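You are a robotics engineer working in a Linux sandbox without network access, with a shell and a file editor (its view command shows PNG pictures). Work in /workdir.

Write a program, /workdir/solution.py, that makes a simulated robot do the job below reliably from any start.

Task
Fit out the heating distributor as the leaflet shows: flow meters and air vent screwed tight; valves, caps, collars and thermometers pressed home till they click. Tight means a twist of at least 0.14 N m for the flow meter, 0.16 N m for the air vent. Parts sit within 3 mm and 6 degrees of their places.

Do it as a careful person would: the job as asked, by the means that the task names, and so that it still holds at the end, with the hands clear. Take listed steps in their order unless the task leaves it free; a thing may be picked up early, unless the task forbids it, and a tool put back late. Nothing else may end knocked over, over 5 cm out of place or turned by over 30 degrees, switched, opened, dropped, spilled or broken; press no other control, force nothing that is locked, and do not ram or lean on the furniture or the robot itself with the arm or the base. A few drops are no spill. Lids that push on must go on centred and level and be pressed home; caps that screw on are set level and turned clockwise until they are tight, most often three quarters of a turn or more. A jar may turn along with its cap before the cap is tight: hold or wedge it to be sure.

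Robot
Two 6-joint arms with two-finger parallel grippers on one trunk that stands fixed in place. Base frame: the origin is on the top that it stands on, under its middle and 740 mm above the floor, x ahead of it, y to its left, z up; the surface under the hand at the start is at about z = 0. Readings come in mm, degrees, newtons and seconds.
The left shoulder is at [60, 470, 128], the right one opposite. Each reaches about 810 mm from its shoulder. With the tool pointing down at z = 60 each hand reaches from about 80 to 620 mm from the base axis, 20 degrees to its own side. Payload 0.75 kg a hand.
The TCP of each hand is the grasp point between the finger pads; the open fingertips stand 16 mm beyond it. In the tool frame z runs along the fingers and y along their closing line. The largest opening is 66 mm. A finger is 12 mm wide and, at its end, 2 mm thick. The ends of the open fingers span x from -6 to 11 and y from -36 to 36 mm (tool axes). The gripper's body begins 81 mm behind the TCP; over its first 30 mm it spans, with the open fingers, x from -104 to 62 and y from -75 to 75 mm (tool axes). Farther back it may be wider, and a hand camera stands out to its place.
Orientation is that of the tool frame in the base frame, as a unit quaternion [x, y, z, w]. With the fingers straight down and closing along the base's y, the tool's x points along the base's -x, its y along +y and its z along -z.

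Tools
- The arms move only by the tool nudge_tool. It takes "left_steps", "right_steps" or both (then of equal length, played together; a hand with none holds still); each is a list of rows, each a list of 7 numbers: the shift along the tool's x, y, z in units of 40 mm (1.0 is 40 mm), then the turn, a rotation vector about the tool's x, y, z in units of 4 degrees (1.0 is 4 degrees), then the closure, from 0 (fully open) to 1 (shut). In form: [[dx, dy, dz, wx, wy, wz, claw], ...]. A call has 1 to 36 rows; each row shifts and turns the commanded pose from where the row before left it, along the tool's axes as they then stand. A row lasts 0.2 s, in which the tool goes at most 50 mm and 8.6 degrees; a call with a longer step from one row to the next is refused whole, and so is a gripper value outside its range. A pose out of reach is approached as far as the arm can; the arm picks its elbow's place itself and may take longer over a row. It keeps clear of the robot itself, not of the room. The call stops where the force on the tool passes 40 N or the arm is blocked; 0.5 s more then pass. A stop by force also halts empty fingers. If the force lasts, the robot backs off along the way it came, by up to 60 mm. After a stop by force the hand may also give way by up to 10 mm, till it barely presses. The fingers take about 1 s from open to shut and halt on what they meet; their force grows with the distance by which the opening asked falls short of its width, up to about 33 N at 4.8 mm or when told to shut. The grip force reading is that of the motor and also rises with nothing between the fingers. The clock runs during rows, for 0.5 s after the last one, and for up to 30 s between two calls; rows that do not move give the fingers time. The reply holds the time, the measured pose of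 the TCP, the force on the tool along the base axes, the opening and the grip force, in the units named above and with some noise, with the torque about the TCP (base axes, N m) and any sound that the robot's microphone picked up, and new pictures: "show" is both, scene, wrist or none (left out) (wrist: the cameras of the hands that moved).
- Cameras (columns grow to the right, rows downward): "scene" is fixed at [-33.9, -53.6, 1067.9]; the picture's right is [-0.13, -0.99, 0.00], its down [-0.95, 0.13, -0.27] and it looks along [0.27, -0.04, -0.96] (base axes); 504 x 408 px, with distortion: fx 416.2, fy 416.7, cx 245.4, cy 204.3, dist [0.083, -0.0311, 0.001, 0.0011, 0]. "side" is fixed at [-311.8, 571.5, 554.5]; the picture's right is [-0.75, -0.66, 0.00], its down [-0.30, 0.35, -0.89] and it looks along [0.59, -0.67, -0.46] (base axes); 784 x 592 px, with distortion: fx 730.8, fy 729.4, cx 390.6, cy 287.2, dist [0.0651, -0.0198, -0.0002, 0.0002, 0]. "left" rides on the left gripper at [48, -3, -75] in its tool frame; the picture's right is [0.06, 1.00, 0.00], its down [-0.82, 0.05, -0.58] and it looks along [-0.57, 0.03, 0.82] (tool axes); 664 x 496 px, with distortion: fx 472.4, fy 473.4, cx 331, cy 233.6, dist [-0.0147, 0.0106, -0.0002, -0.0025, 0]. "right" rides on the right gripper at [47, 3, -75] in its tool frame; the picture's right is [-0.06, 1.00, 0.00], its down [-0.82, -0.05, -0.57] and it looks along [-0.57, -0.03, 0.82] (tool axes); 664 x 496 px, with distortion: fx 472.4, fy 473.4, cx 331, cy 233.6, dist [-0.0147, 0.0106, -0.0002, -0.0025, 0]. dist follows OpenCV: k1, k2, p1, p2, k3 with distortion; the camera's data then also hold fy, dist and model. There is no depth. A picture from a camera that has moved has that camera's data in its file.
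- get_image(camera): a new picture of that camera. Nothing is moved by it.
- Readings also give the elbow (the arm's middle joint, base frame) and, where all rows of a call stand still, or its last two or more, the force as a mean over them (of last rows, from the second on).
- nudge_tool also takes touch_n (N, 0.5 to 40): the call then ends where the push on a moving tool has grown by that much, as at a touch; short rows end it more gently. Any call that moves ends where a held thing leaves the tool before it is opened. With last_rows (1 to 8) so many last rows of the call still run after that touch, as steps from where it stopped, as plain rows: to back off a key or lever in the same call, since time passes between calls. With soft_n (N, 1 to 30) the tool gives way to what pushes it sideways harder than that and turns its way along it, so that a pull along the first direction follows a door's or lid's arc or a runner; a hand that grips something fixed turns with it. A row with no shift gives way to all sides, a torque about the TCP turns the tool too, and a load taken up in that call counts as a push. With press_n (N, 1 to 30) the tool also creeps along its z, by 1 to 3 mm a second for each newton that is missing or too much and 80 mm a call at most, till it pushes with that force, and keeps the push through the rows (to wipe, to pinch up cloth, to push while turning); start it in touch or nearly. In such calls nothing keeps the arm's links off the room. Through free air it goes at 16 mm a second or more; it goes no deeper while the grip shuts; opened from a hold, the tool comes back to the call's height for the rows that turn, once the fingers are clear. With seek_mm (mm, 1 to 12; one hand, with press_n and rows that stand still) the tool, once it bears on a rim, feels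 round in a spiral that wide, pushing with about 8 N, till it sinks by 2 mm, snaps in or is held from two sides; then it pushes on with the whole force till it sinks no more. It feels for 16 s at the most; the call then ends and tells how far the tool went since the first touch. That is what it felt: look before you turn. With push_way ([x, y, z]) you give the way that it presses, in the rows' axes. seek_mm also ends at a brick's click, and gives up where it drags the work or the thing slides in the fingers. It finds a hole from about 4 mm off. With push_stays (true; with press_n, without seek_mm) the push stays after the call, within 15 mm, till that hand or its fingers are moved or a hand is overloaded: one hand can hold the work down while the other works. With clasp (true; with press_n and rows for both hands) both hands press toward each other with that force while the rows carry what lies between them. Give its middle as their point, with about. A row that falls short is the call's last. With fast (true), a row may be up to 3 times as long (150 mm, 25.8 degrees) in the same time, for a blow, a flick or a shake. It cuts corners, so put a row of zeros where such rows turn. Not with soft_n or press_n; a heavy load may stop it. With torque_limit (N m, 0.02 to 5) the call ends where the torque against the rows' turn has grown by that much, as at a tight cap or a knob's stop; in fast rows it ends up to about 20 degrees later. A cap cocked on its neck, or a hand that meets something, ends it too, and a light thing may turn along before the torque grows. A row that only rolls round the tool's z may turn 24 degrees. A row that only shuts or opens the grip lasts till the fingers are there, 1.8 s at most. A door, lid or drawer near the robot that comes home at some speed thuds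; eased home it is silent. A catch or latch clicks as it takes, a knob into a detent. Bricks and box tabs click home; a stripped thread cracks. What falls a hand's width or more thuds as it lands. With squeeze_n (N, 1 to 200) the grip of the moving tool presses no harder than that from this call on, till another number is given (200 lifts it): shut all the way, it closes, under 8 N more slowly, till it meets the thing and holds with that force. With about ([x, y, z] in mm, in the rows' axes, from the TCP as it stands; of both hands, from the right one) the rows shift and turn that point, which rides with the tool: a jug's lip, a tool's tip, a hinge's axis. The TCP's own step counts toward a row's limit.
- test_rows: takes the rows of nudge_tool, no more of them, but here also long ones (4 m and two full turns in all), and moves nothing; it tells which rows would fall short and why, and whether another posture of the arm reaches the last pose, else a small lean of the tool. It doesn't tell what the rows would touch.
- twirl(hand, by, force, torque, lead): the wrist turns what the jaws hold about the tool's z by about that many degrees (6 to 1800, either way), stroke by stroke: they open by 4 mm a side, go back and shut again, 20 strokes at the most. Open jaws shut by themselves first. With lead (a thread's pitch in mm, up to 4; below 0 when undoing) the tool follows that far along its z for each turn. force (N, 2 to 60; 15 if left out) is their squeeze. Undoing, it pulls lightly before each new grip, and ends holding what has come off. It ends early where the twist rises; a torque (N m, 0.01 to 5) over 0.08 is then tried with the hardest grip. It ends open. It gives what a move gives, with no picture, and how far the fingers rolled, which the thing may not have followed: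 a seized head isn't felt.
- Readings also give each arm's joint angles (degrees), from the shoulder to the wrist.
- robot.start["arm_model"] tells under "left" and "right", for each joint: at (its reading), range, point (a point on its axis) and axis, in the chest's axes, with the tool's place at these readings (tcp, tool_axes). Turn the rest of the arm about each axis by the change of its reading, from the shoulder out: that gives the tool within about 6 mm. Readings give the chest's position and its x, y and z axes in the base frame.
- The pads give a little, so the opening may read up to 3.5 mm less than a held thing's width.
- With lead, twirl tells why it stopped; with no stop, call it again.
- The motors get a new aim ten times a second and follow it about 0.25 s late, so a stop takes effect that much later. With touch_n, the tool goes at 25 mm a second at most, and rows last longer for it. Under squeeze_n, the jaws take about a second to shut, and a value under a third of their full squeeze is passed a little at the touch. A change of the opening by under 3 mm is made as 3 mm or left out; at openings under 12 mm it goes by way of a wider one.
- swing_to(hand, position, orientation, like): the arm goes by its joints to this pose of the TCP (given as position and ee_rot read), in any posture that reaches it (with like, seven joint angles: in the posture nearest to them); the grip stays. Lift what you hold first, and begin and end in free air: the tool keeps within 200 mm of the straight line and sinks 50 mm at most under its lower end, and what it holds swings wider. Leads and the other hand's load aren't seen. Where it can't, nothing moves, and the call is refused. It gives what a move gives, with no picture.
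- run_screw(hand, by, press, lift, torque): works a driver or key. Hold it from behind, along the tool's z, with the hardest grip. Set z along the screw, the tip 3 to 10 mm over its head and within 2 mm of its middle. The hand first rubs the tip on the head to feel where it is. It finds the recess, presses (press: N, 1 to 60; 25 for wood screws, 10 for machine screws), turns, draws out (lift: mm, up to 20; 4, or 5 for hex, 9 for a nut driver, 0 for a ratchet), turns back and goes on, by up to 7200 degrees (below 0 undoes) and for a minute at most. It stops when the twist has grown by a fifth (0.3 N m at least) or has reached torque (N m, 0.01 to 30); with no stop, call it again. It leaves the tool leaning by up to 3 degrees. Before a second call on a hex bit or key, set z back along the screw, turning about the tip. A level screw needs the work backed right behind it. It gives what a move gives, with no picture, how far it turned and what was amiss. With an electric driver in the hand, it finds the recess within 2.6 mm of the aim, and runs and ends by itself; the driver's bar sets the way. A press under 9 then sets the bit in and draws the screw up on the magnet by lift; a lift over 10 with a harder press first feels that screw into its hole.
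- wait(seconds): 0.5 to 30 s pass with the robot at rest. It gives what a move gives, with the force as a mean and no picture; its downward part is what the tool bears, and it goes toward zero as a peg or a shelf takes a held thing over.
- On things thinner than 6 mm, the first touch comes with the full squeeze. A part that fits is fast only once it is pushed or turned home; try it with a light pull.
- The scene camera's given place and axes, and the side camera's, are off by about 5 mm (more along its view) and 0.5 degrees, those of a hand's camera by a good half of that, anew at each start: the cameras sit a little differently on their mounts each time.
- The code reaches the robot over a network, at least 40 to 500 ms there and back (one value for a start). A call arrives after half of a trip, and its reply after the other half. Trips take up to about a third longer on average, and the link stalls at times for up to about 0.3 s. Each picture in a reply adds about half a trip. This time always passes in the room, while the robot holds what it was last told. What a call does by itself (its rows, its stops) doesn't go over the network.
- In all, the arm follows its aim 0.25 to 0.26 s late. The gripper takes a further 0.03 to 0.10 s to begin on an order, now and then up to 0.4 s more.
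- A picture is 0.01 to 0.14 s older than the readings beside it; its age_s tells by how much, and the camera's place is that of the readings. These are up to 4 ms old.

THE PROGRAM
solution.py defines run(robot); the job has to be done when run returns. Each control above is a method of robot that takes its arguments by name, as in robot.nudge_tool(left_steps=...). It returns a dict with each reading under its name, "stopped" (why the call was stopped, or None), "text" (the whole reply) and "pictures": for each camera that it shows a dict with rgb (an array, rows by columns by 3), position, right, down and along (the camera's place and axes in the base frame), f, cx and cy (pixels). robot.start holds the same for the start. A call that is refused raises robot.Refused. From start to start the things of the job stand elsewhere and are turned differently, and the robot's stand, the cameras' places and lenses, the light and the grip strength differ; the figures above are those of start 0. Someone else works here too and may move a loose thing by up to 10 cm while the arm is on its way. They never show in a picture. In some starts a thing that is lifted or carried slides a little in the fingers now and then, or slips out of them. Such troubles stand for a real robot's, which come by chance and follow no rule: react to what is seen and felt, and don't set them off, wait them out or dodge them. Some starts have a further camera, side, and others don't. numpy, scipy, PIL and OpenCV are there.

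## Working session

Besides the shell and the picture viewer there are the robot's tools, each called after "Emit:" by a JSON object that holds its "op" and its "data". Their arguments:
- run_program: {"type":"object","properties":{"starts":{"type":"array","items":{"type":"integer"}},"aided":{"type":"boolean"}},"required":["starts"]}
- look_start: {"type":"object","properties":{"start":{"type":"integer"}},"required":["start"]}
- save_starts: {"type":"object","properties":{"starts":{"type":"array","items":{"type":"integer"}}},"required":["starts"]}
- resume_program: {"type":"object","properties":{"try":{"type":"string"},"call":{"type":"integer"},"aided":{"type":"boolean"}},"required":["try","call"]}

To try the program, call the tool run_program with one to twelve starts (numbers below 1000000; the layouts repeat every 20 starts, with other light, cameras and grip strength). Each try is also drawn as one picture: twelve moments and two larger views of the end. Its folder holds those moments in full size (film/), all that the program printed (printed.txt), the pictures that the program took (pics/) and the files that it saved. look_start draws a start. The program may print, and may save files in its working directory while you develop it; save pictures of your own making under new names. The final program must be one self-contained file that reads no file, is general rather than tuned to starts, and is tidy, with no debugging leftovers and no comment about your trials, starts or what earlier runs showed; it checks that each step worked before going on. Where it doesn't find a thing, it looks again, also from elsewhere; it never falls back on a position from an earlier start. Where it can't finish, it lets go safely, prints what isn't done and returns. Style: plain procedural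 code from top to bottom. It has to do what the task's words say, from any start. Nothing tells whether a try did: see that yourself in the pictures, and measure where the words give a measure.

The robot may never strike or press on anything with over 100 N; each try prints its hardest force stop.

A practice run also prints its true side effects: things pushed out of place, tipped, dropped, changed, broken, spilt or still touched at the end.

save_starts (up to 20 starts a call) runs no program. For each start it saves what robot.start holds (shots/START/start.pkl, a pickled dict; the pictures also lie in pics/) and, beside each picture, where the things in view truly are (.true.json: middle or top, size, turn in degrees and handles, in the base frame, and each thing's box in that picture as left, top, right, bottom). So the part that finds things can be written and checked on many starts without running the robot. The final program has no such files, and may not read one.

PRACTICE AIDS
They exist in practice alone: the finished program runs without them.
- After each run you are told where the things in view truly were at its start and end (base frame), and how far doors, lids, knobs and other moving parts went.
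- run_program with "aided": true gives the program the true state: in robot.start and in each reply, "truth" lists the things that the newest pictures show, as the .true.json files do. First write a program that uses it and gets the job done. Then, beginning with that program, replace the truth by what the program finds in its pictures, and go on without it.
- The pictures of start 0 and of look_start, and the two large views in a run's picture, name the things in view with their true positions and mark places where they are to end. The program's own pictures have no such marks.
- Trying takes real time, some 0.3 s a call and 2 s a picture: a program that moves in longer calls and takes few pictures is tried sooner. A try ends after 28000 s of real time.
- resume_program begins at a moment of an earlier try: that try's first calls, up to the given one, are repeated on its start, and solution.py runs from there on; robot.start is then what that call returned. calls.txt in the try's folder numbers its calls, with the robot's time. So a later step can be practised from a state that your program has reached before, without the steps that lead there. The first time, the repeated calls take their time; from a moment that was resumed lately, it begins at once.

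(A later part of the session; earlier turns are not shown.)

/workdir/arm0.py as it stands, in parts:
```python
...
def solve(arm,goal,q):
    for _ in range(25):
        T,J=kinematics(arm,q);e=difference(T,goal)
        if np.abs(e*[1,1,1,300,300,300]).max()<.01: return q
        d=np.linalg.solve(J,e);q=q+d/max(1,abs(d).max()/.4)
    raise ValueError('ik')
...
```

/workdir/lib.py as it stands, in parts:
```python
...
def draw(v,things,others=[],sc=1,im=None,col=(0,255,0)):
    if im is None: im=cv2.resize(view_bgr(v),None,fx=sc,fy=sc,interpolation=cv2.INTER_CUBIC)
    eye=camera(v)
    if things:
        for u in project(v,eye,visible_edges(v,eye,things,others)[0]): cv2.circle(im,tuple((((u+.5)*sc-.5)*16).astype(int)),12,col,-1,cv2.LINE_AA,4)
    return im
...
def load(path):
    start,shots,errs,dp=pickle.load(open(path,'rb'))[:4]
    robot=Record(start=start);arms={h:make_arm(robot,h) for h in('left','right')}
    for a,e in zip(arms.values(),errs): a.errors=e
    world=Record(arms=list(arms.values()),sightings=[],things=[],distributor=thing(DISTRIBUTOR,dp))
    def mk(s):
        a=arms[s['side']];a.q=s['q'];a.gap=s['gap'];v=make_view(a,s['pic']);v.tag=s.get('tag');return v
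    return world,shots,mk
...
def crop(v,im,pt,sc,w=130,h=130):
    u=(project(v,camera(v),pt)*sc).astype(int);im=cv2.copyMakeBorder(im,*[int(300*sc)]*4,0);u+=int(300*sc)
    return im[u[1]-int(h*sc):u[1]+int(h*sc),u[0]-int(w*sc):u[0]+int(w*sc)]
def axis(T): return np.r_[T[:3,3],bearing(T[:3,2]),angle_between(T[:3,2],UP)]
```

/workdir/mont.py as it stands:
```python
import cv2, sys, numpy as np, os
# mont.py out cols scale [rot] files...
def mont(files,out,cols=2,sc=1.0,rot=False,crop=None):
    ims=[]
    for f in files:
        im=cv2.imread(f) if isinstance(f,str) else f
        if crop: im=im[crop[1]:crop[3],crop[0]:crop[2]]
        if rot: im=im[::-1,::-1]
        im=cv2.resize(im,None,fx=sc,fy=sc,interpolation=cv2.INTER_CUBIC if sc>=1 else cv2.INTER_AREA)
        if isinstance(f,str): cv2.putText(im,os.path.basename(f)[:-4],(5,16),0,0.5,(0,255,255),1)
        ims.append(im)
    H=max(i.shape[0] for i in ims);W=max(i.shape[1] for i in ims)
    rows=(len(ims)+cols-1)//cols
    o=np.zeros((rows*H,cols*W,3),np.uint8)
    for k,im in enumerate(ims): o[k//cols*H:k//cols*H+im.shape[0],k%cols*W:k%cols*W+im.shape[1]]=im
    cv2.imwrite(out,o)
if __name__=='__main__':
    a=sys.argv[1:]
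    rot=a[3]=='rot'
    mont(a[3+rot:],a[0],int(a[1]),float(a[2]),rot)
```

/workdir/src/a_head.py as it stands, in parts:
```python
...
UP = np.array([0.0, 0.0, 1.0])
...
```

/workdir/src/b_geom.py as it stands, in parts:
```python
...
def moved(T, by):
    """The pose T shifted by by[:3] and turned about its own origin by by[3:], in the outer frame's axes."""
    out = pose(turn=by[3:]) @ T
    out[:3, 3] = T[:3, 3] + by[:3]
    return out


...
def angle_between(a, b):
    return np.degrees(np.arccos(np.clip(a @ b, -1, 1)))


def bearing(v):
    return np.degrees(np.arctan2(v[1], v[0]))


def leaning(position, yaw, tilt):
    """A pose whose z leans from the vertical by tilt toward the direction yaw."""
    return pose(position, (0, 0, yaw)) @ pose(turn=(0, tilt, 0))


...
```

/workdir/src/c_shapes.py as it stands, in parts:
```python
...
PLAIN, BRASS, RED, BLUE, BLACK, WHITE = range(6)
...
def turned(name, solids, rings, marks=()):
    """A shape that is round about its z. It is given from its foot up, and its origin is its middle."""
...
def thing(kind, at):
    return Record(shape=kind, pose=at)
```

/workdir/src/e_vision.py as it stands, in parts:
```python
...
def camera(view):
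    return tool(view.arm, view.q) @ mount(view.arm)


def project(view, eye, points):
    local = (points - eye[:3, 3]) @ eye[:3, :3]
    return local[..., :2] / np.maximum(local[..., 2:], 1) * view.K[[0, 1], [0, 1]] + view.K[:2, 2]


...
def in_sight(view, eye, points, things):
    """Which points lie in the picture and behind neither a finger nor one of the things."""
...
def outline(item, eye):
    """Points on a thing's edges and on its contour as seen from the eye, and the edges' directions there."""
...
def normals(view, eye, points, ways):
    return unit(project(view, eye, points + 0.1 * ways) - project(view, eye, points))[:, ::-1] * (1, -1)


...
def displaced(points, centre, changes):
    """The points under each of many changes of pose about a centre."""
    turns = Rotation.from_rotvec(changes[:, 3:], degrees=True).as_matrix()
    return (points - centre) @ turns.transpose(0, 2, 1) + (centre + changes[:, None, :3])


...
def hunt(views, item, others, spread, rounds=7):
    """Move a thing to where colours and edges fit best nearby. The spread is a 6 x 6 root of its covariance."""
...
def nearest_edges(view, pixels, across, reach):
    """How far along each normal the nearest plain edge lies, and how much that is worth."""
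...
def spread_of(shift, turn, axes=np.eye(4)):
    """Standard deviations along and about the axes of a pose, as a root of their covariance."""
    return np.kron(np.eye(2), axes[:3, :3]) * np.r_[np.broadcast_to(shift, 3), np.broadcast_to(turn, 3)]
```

View /workdir/v/a.png

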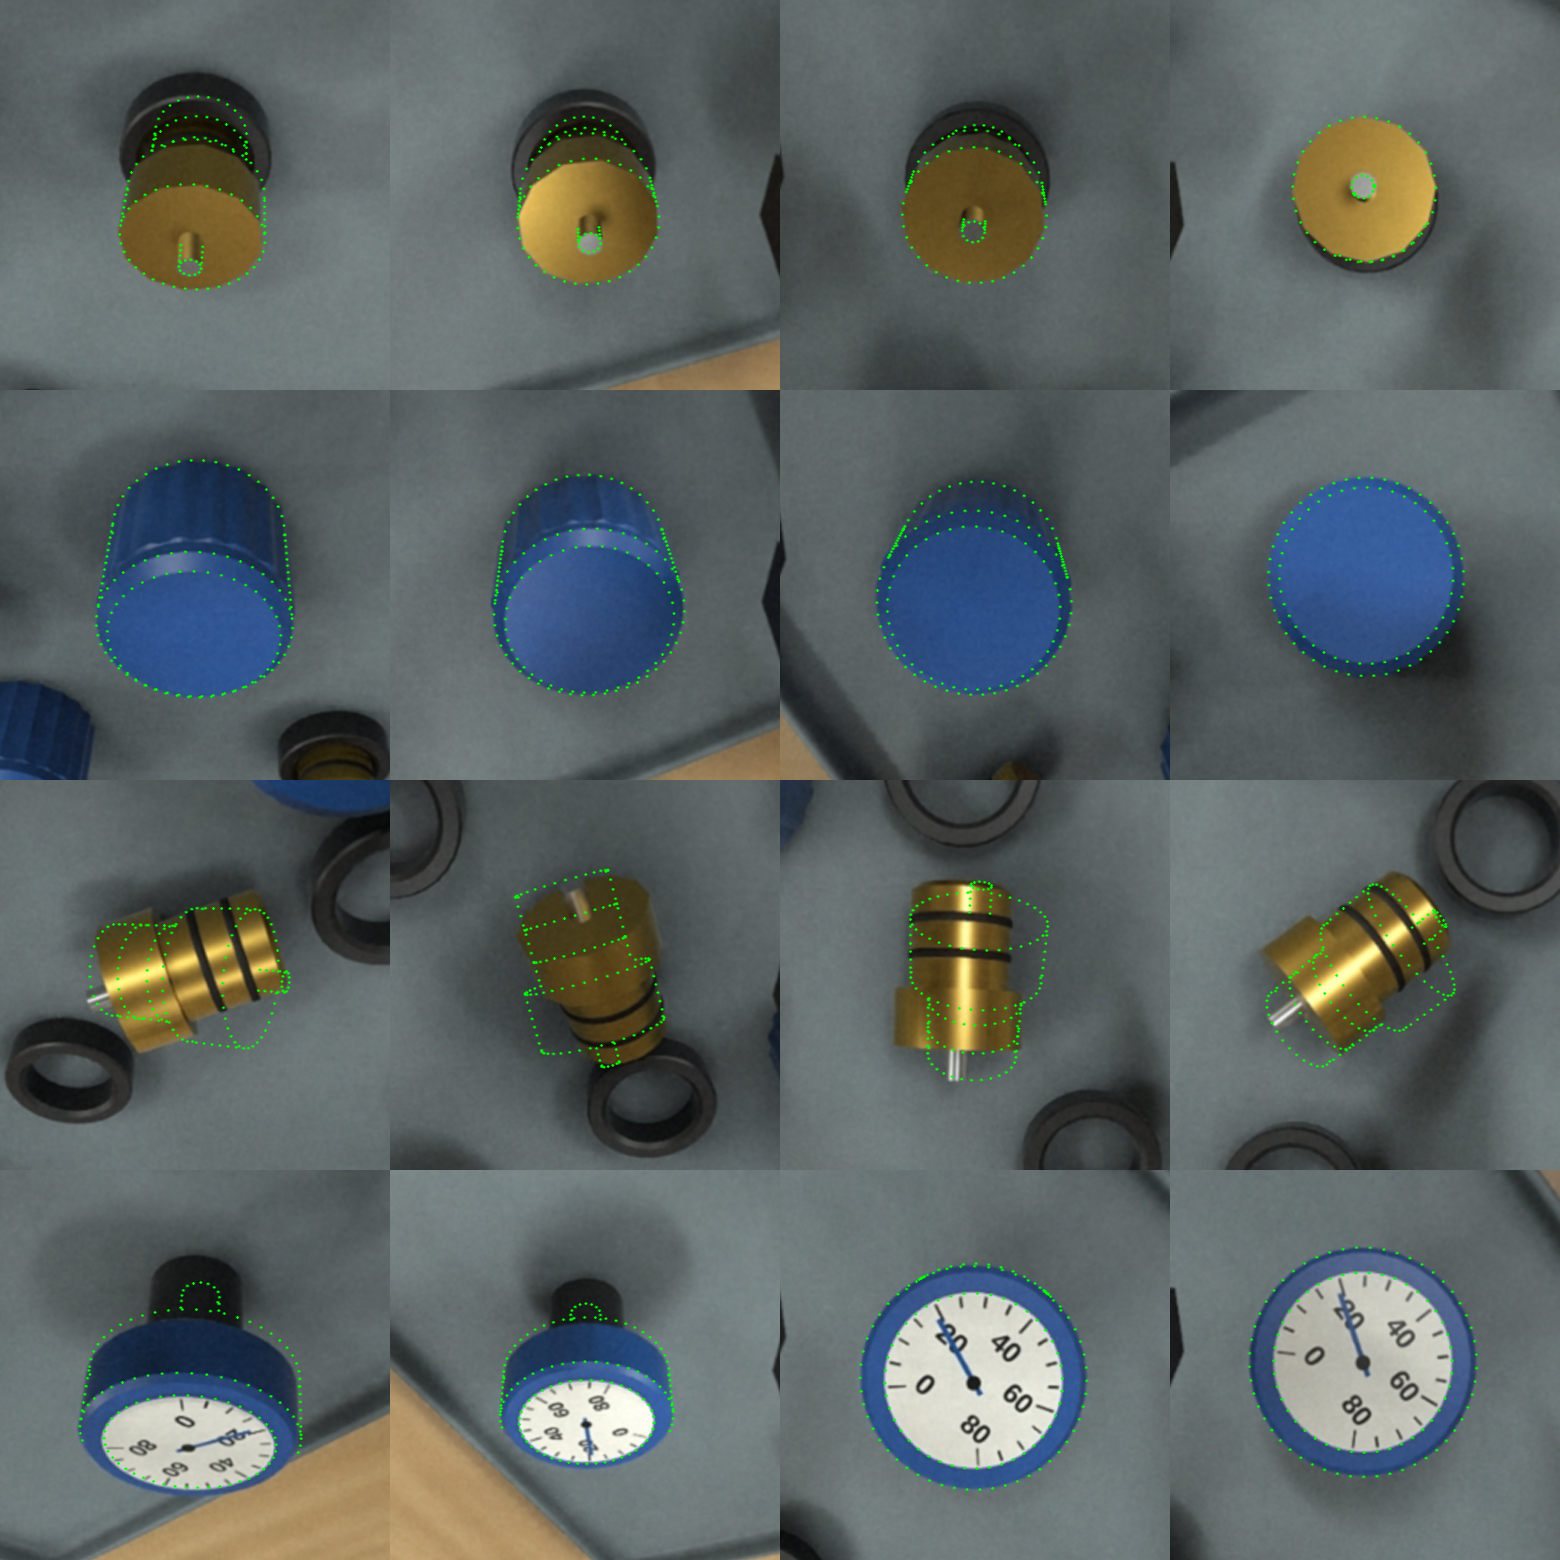

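View /workdir/v/b.png

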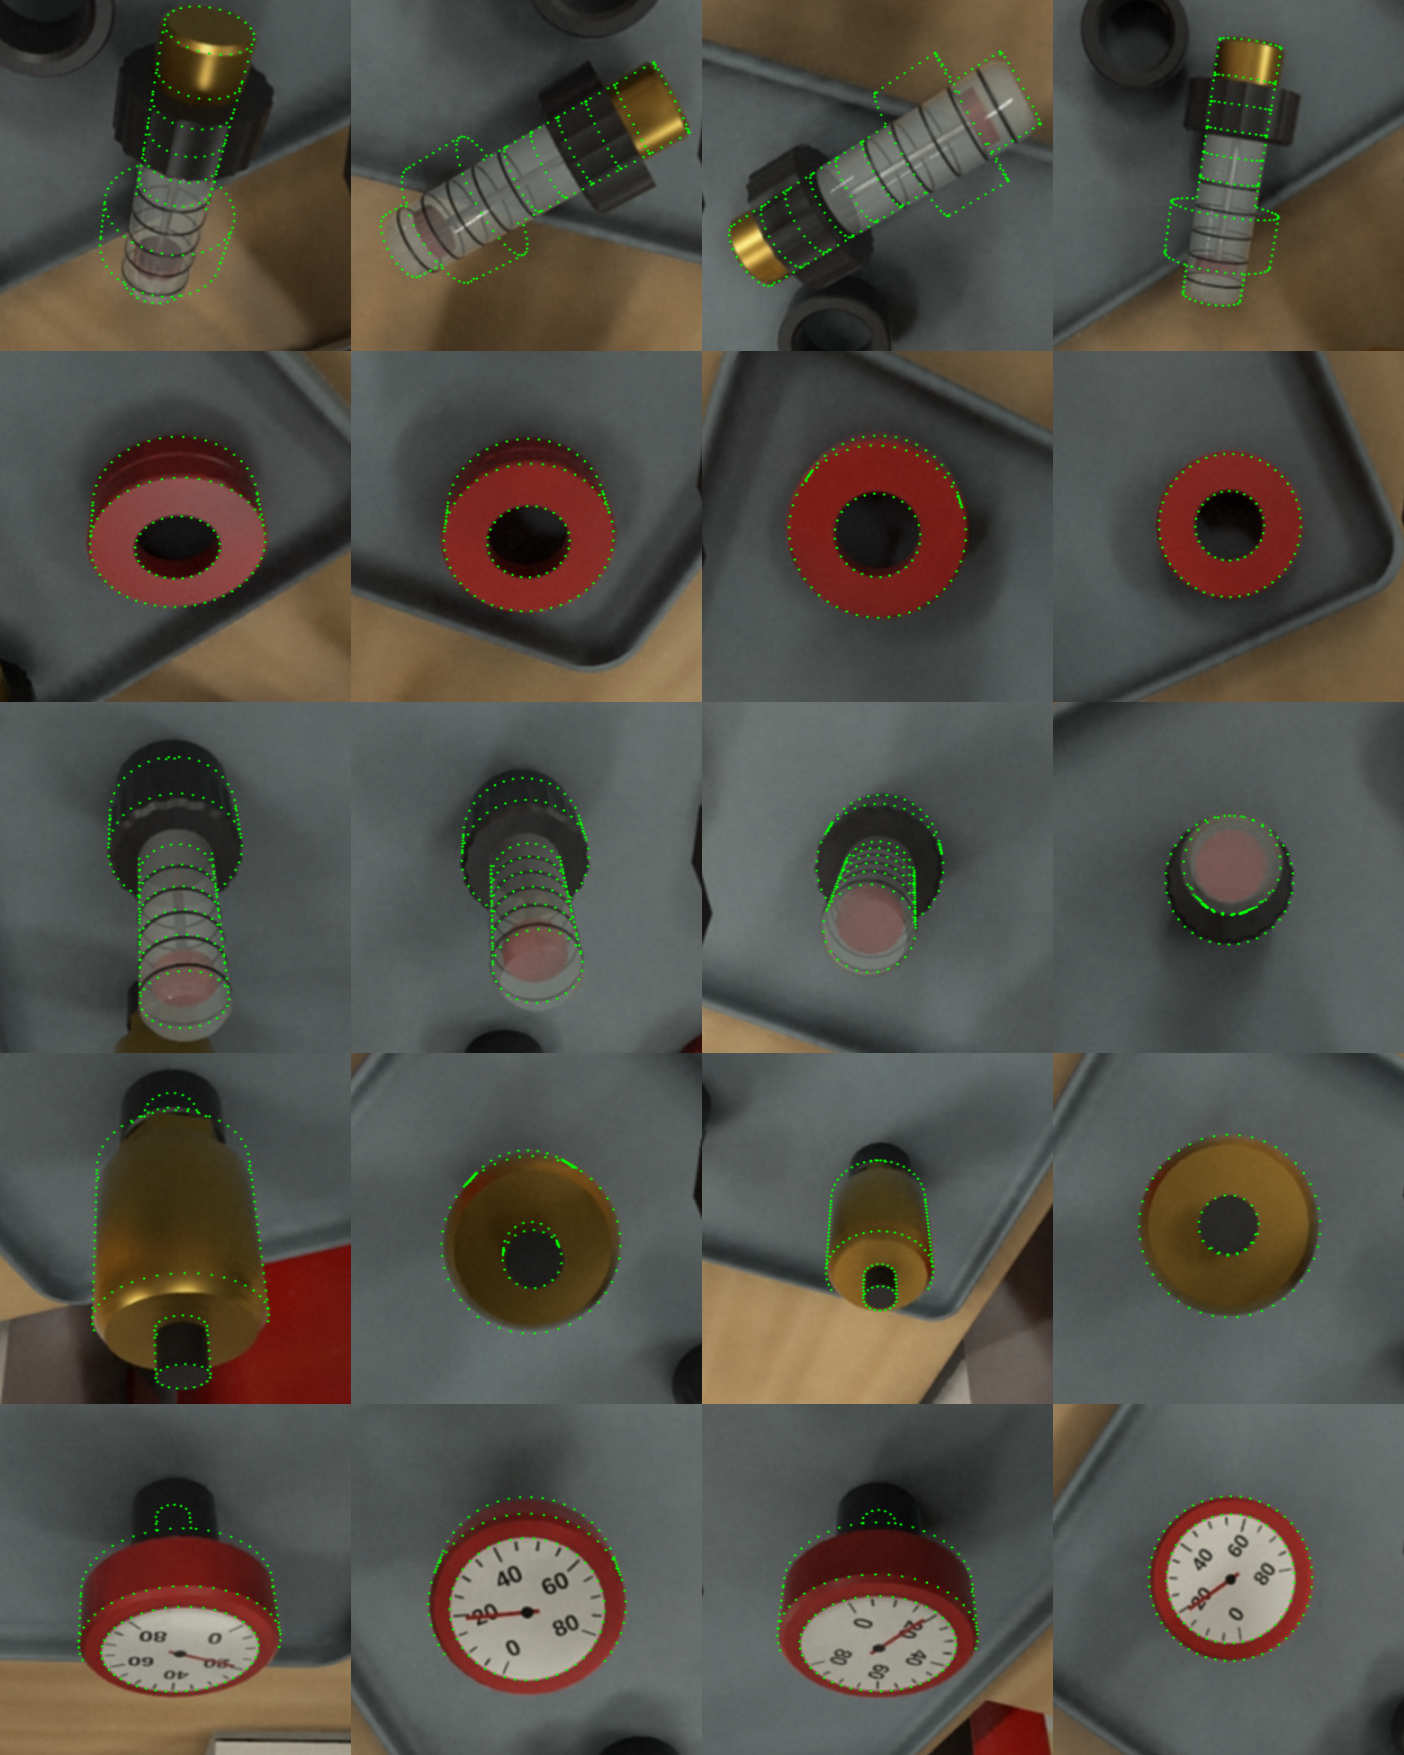

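```bash
cd /workdir; cat > t3.py <<'E'
from lib import *
world,shots,mk=load('runs/008_start0/log.pkl')
out=pickle.load(open('t2.pkl','rb'))
M={
'flow meter':(dict(r0=6.8,c=.7,rs=7.5,z1=10,z2=22,rn=13.3,rt=7.4,za=32,dz=6,rr=7.5,re=7,H=62),lambda p:turned('f',[(0,p.z1,p.rs,BRASS),(p.z1,p.z2,p.rn,BLACK),(p.z2,p.H,p.rt,PLAIN)],[(0,p.r0),(p.c,p.rs),(p.z1,p.rs),(p.z1,p.rn),(p.z2,p.rn),(p.z2,p.rt)]+[(p.za+k*p.dz,p.rr) for k in range(5)]+[(p.H,p.re)])),
'valve insert':(dict(r0=7.7,c=.9,rs=8.7,o1=5.2,o2=6.8,o3=11.2,o4=12.8,z1=17.5,z2=28,rh=11.8,rp=1.6,H=34),lambda p:turned('v',[(0,p.z1,p.rs,BRASS),(p.z1,p.z2,p.rh,BRASS),(p.z2,p.H,p.rp,PLAIN)],[(0,p.r0),(p.c,p.rs),(p.o1,p.rs),(p.o2,p.rs),(p.o3,p.rs),(p.o4,p.rs),(p.z1,p.rh),(p.z2,p.rh),(p.H,p.rp)])),
'cap':(dict(r=15.8,z1=25,r1=15.8,r2=14,H=27),lambda p:turned('c',[(0,p.z1,p.r,BLUE),(p.z1,p.H,p.r2,BLUE)],[(0,p.r),(p.z1,p.r1),(p.H,p.r2)])),
'collar':(dict(r=16.4,rb=16.2,ri=8,H=12),lambda p:turned('c',[(0,p.H,p.r,RED)],[(0,p.rb),(p.H,p.r),(p.H,p.ri)])),
'air vent':(dict(z1=18,z2=50.5,z3=52.5,r=14.8,r2=13,rn=4.5,H=61),lambda p:turned('c',[(0,10,5.5,PLAIN),(10,p.z1,3,PLAIN),(p.z1,p.z2,p.r,BRASS),(p.z2,p.z3,p.r2,BRASS),(p.z3,p.H,p.rn,BLACK)],[(p.z1,p.r),(p.z2,p.r),(p.z3,p.r2),(p.z3,p.rn),(p.H,p.rn)])),
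'thermometer':(dict(z1=21.5,z2=31.5,r=17.9,r2=16.5,z3=32.9,rw=14.2,H=33),lambda p:turned('c',[(0,p.z1,.1,PLAIN),(p.z1,p.z2,p.r,RED),(p.z2,p.H,p.r2,RED)],[(p.z1,p.r),(p.z2,p.r),(p.z3,p.r2),(p.H,p.rw)])),
}
ims=[]
for name,(P,mkshape) in M.items():
    inst=[]
    for n,T,ss in out:
        if n.endswith(name):
            vs=[mk(s) for s in ss];T0=ss[0]['tag'][1]
            if T0[2,2]<.5:
                T=T0.copy();T=leaning(T0[:3,3]+(-6,1.5,0),bearing(T0[:3,2])+180,angle_between(T0[:3,2],UP));it=thing(mkshape(Record(**P)),T);hunt(vs,it,[],spread_of(2,6));T=it.pose
            elif name=='flow meter': T=leaning(T[:3,3]+(0,0,3),0,0)
            inst.append([vs,T,[np.zeros(6) for v in vs]])
    keys=[k for k in P if k!='H'];P0=dict(P)
    for sig in[4,4,3,3,2.5,2,2,2,1.5,1.5,1.5,1.5]:
        N=len(keys)+sum(6+6*len(i[0]) for i in inst);H=np.zeros((N,N));b=np.zeros(N);o=len(keys);Q=[]
        for vs,T,sl in inst:
            for k,v in enumerate(vs):
                eye=camera(v);Tv=moved(T,sl[k]);it=thing(mkshape(Record(**P)),Tv);X,W=outline(it,eye);ok=in_sight(v,eye,X,[it]);X=X[ok];n=normals(v,eye,X,W[ok]);uv=project(v,eye,X)
                r,w=nearest_edges(v,uv,n,sig);J=np.zeros((len(X),N));Q.append(w.mean())
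                for j,kk in enumerate(keys):
                    X2=outline(thing(mkshape(Record(**{**P,kk:P[kk]+1e-5})),Tv),eye)[0]
                    if len(X2)==len(ok): J[:,j]=((project(v,eye,X2[ok])-uv)*n).sum(1)/1e-5
                R=((project(v,eye,displaced(X,T[:3,3],np.eye(6)*.01))-uv)*n).sum(2).T*100;J[:,o:o+6]=R;J[:,o+6+6*k:o+12+6*k]=R
                H+=J.T@(J*w[:,None]);b+=J.T@(w*r);ii=np.arange(6)+o+6+6*k;pr=1/np.r_[[.3]*3,[.12]*3]**2;H[ii,ii]+=pr;b[ii]-=pr*sl[k]
            o+=6+6*len(vs)
        for j,kk in enumerate(keys): H[j,j]+=2;b[j]-=2*(P[kk]-P0[kk])
        d=np.linalg.solve(H+np.eye(N)*.05,b);o=len(keys)
        for j,kk in enumerate(keys):P[kk]+=d[j]
        for i in inst:
            i[1]=moved(i[1],d[o:o+6])
            for k in range(len(i[0])): i[2][k]+=d[o+6+6*k:o+12+6*k]
            o+=6+6*len(i[0])
    print(name,{k:round(float(x),2) for k,x in P.items()},np.round(Q,2))
    for vs,T,sl in inst:
        print('   ',axis(T),np.array(sl)[:,:3].ravel())
        if T[2,2]<.5 or name=='air vent' or name=='flow meter': ims+=[crop(v,draw(v,[thing(mkshape(Record(**P)),moved(T,s))],sc=1.5),T[:3,3],1.5) for v,s in zip(vs,sl)]
mont(ims,'v/a.png',4,.9)
E
python t3.py
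```

```text
flow meter {'r0': 6.75, 'c': 0.95, 'rs': 7.76, 'z1': 10.0, 'z2': 22.0, 'rn': 13.34, 'rt': 7.51, 'za': 33.0, 'dz': 6.05, 'rr': 7.54, 're': 7.27, 'H': 62.0} [  0.50   0.62   0.52   0.64   0.47   0.44   0.48   0.60]
    [323.24 -244.92  18.60  48.22  87.32] [  0.21  -0.06   0.16  -0.03   0.25   0.02  -0.01  -0.30   0.15  -0.17   0.12  -0.32]
    [323.68 -441.80  36.82  58.59   0.42] [  0.29   0.06   0.10   0.05   0.18   0.06  -0.18  -0.07  -0.23  -0.15  -0.16   0.07]
valve insert {'r0': 7.83, 'c': 0.71, 'rs': 8.81, 'o1': 5.21, 'o2': 6.56, 'o3': 11.21, 'o4': 12.58, 'z1': 17.9, 'z2': 28.0, 'rh': 11.43, 'rp': 1.97, 'H': 34.0} [  0.50   0.51   0.65   0.71   0.66   0.58   0.59   0.60]
    [331.43 342.83  21.74 -149.83   0.58] [ -0.26  -0.05  -0.33   0.00  -0.28   0.00   0.04   0.37  -0.02   0.22  -0.03   0.35]
    [318.46 229.64  15.56 -111.30  80.71] [  0.08  -0.35   0.07   0.08   0.02   0.09   0.02   0.04  -0.19  -0.18   0.28   0.04]
cap {'r': 16.15, 'z1': 24.72, 'r1': 15.98, 'r2': 14.01, 'H': 27.0} [  0.53   0.57   0.49   0.58]
    [261.32 342.83  17.64  41.83   0.23] [  0.10  -0.05  -0.01   0.11  -0.03   0.03  -0.11   0.06  -0.12  -0.10   0.02   0.10]
collar {'r': 16.94, 'rb': 16.72, 'ri': 7.92, 'H': 12.0} [  0.66   0.68   0.72   0.80]
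    [241.22 -260.41  10.25  15.53   0.93] [  0.08  -0.01  -0.02   0.04   0.01   0.07  -0.13   0.16  -0.07   0.02  -0.16   0.03]
air vent {'z1': 19.65, 'z2': 50.34, 'z3': 53.05, 'r': 14.77, 'r2': 13.02, 'rn': 4.4, 'H': 61.0} [  0.50   0.59   0.52   0.67]
    [393.92 -442.16  37.54  91.20   0.31] [  0.06   0.01   0.30  -0.22  -0.24  -0.08   0.07   0.20  -0.41   0.10   0.02   0.19]
thermometer {'z1': 21.55, 'z2': 31.56, 'r': 17.86, 'r2': 17.88, 'z3': 31.58, 'rw': 14.09, 'H': 33.0} [  0.78   0.76   0.86   0.84   0.76   0.82   0.75   0.90]
    [401.30 264.80  23.31 172.11   0.18] [ -0.17  -0.22   0.14   0.01  -0.09  -0.18   0.09   0.14  -0.00   0.07   0.16   0.04]
    [394.49 -286.15  23.60 105.24   0.22] [  0.06   0.06   0.00   0.03  -0.11  -0.04   0.07   0.11   0.02  -0.16  -0.06   0.02]
```

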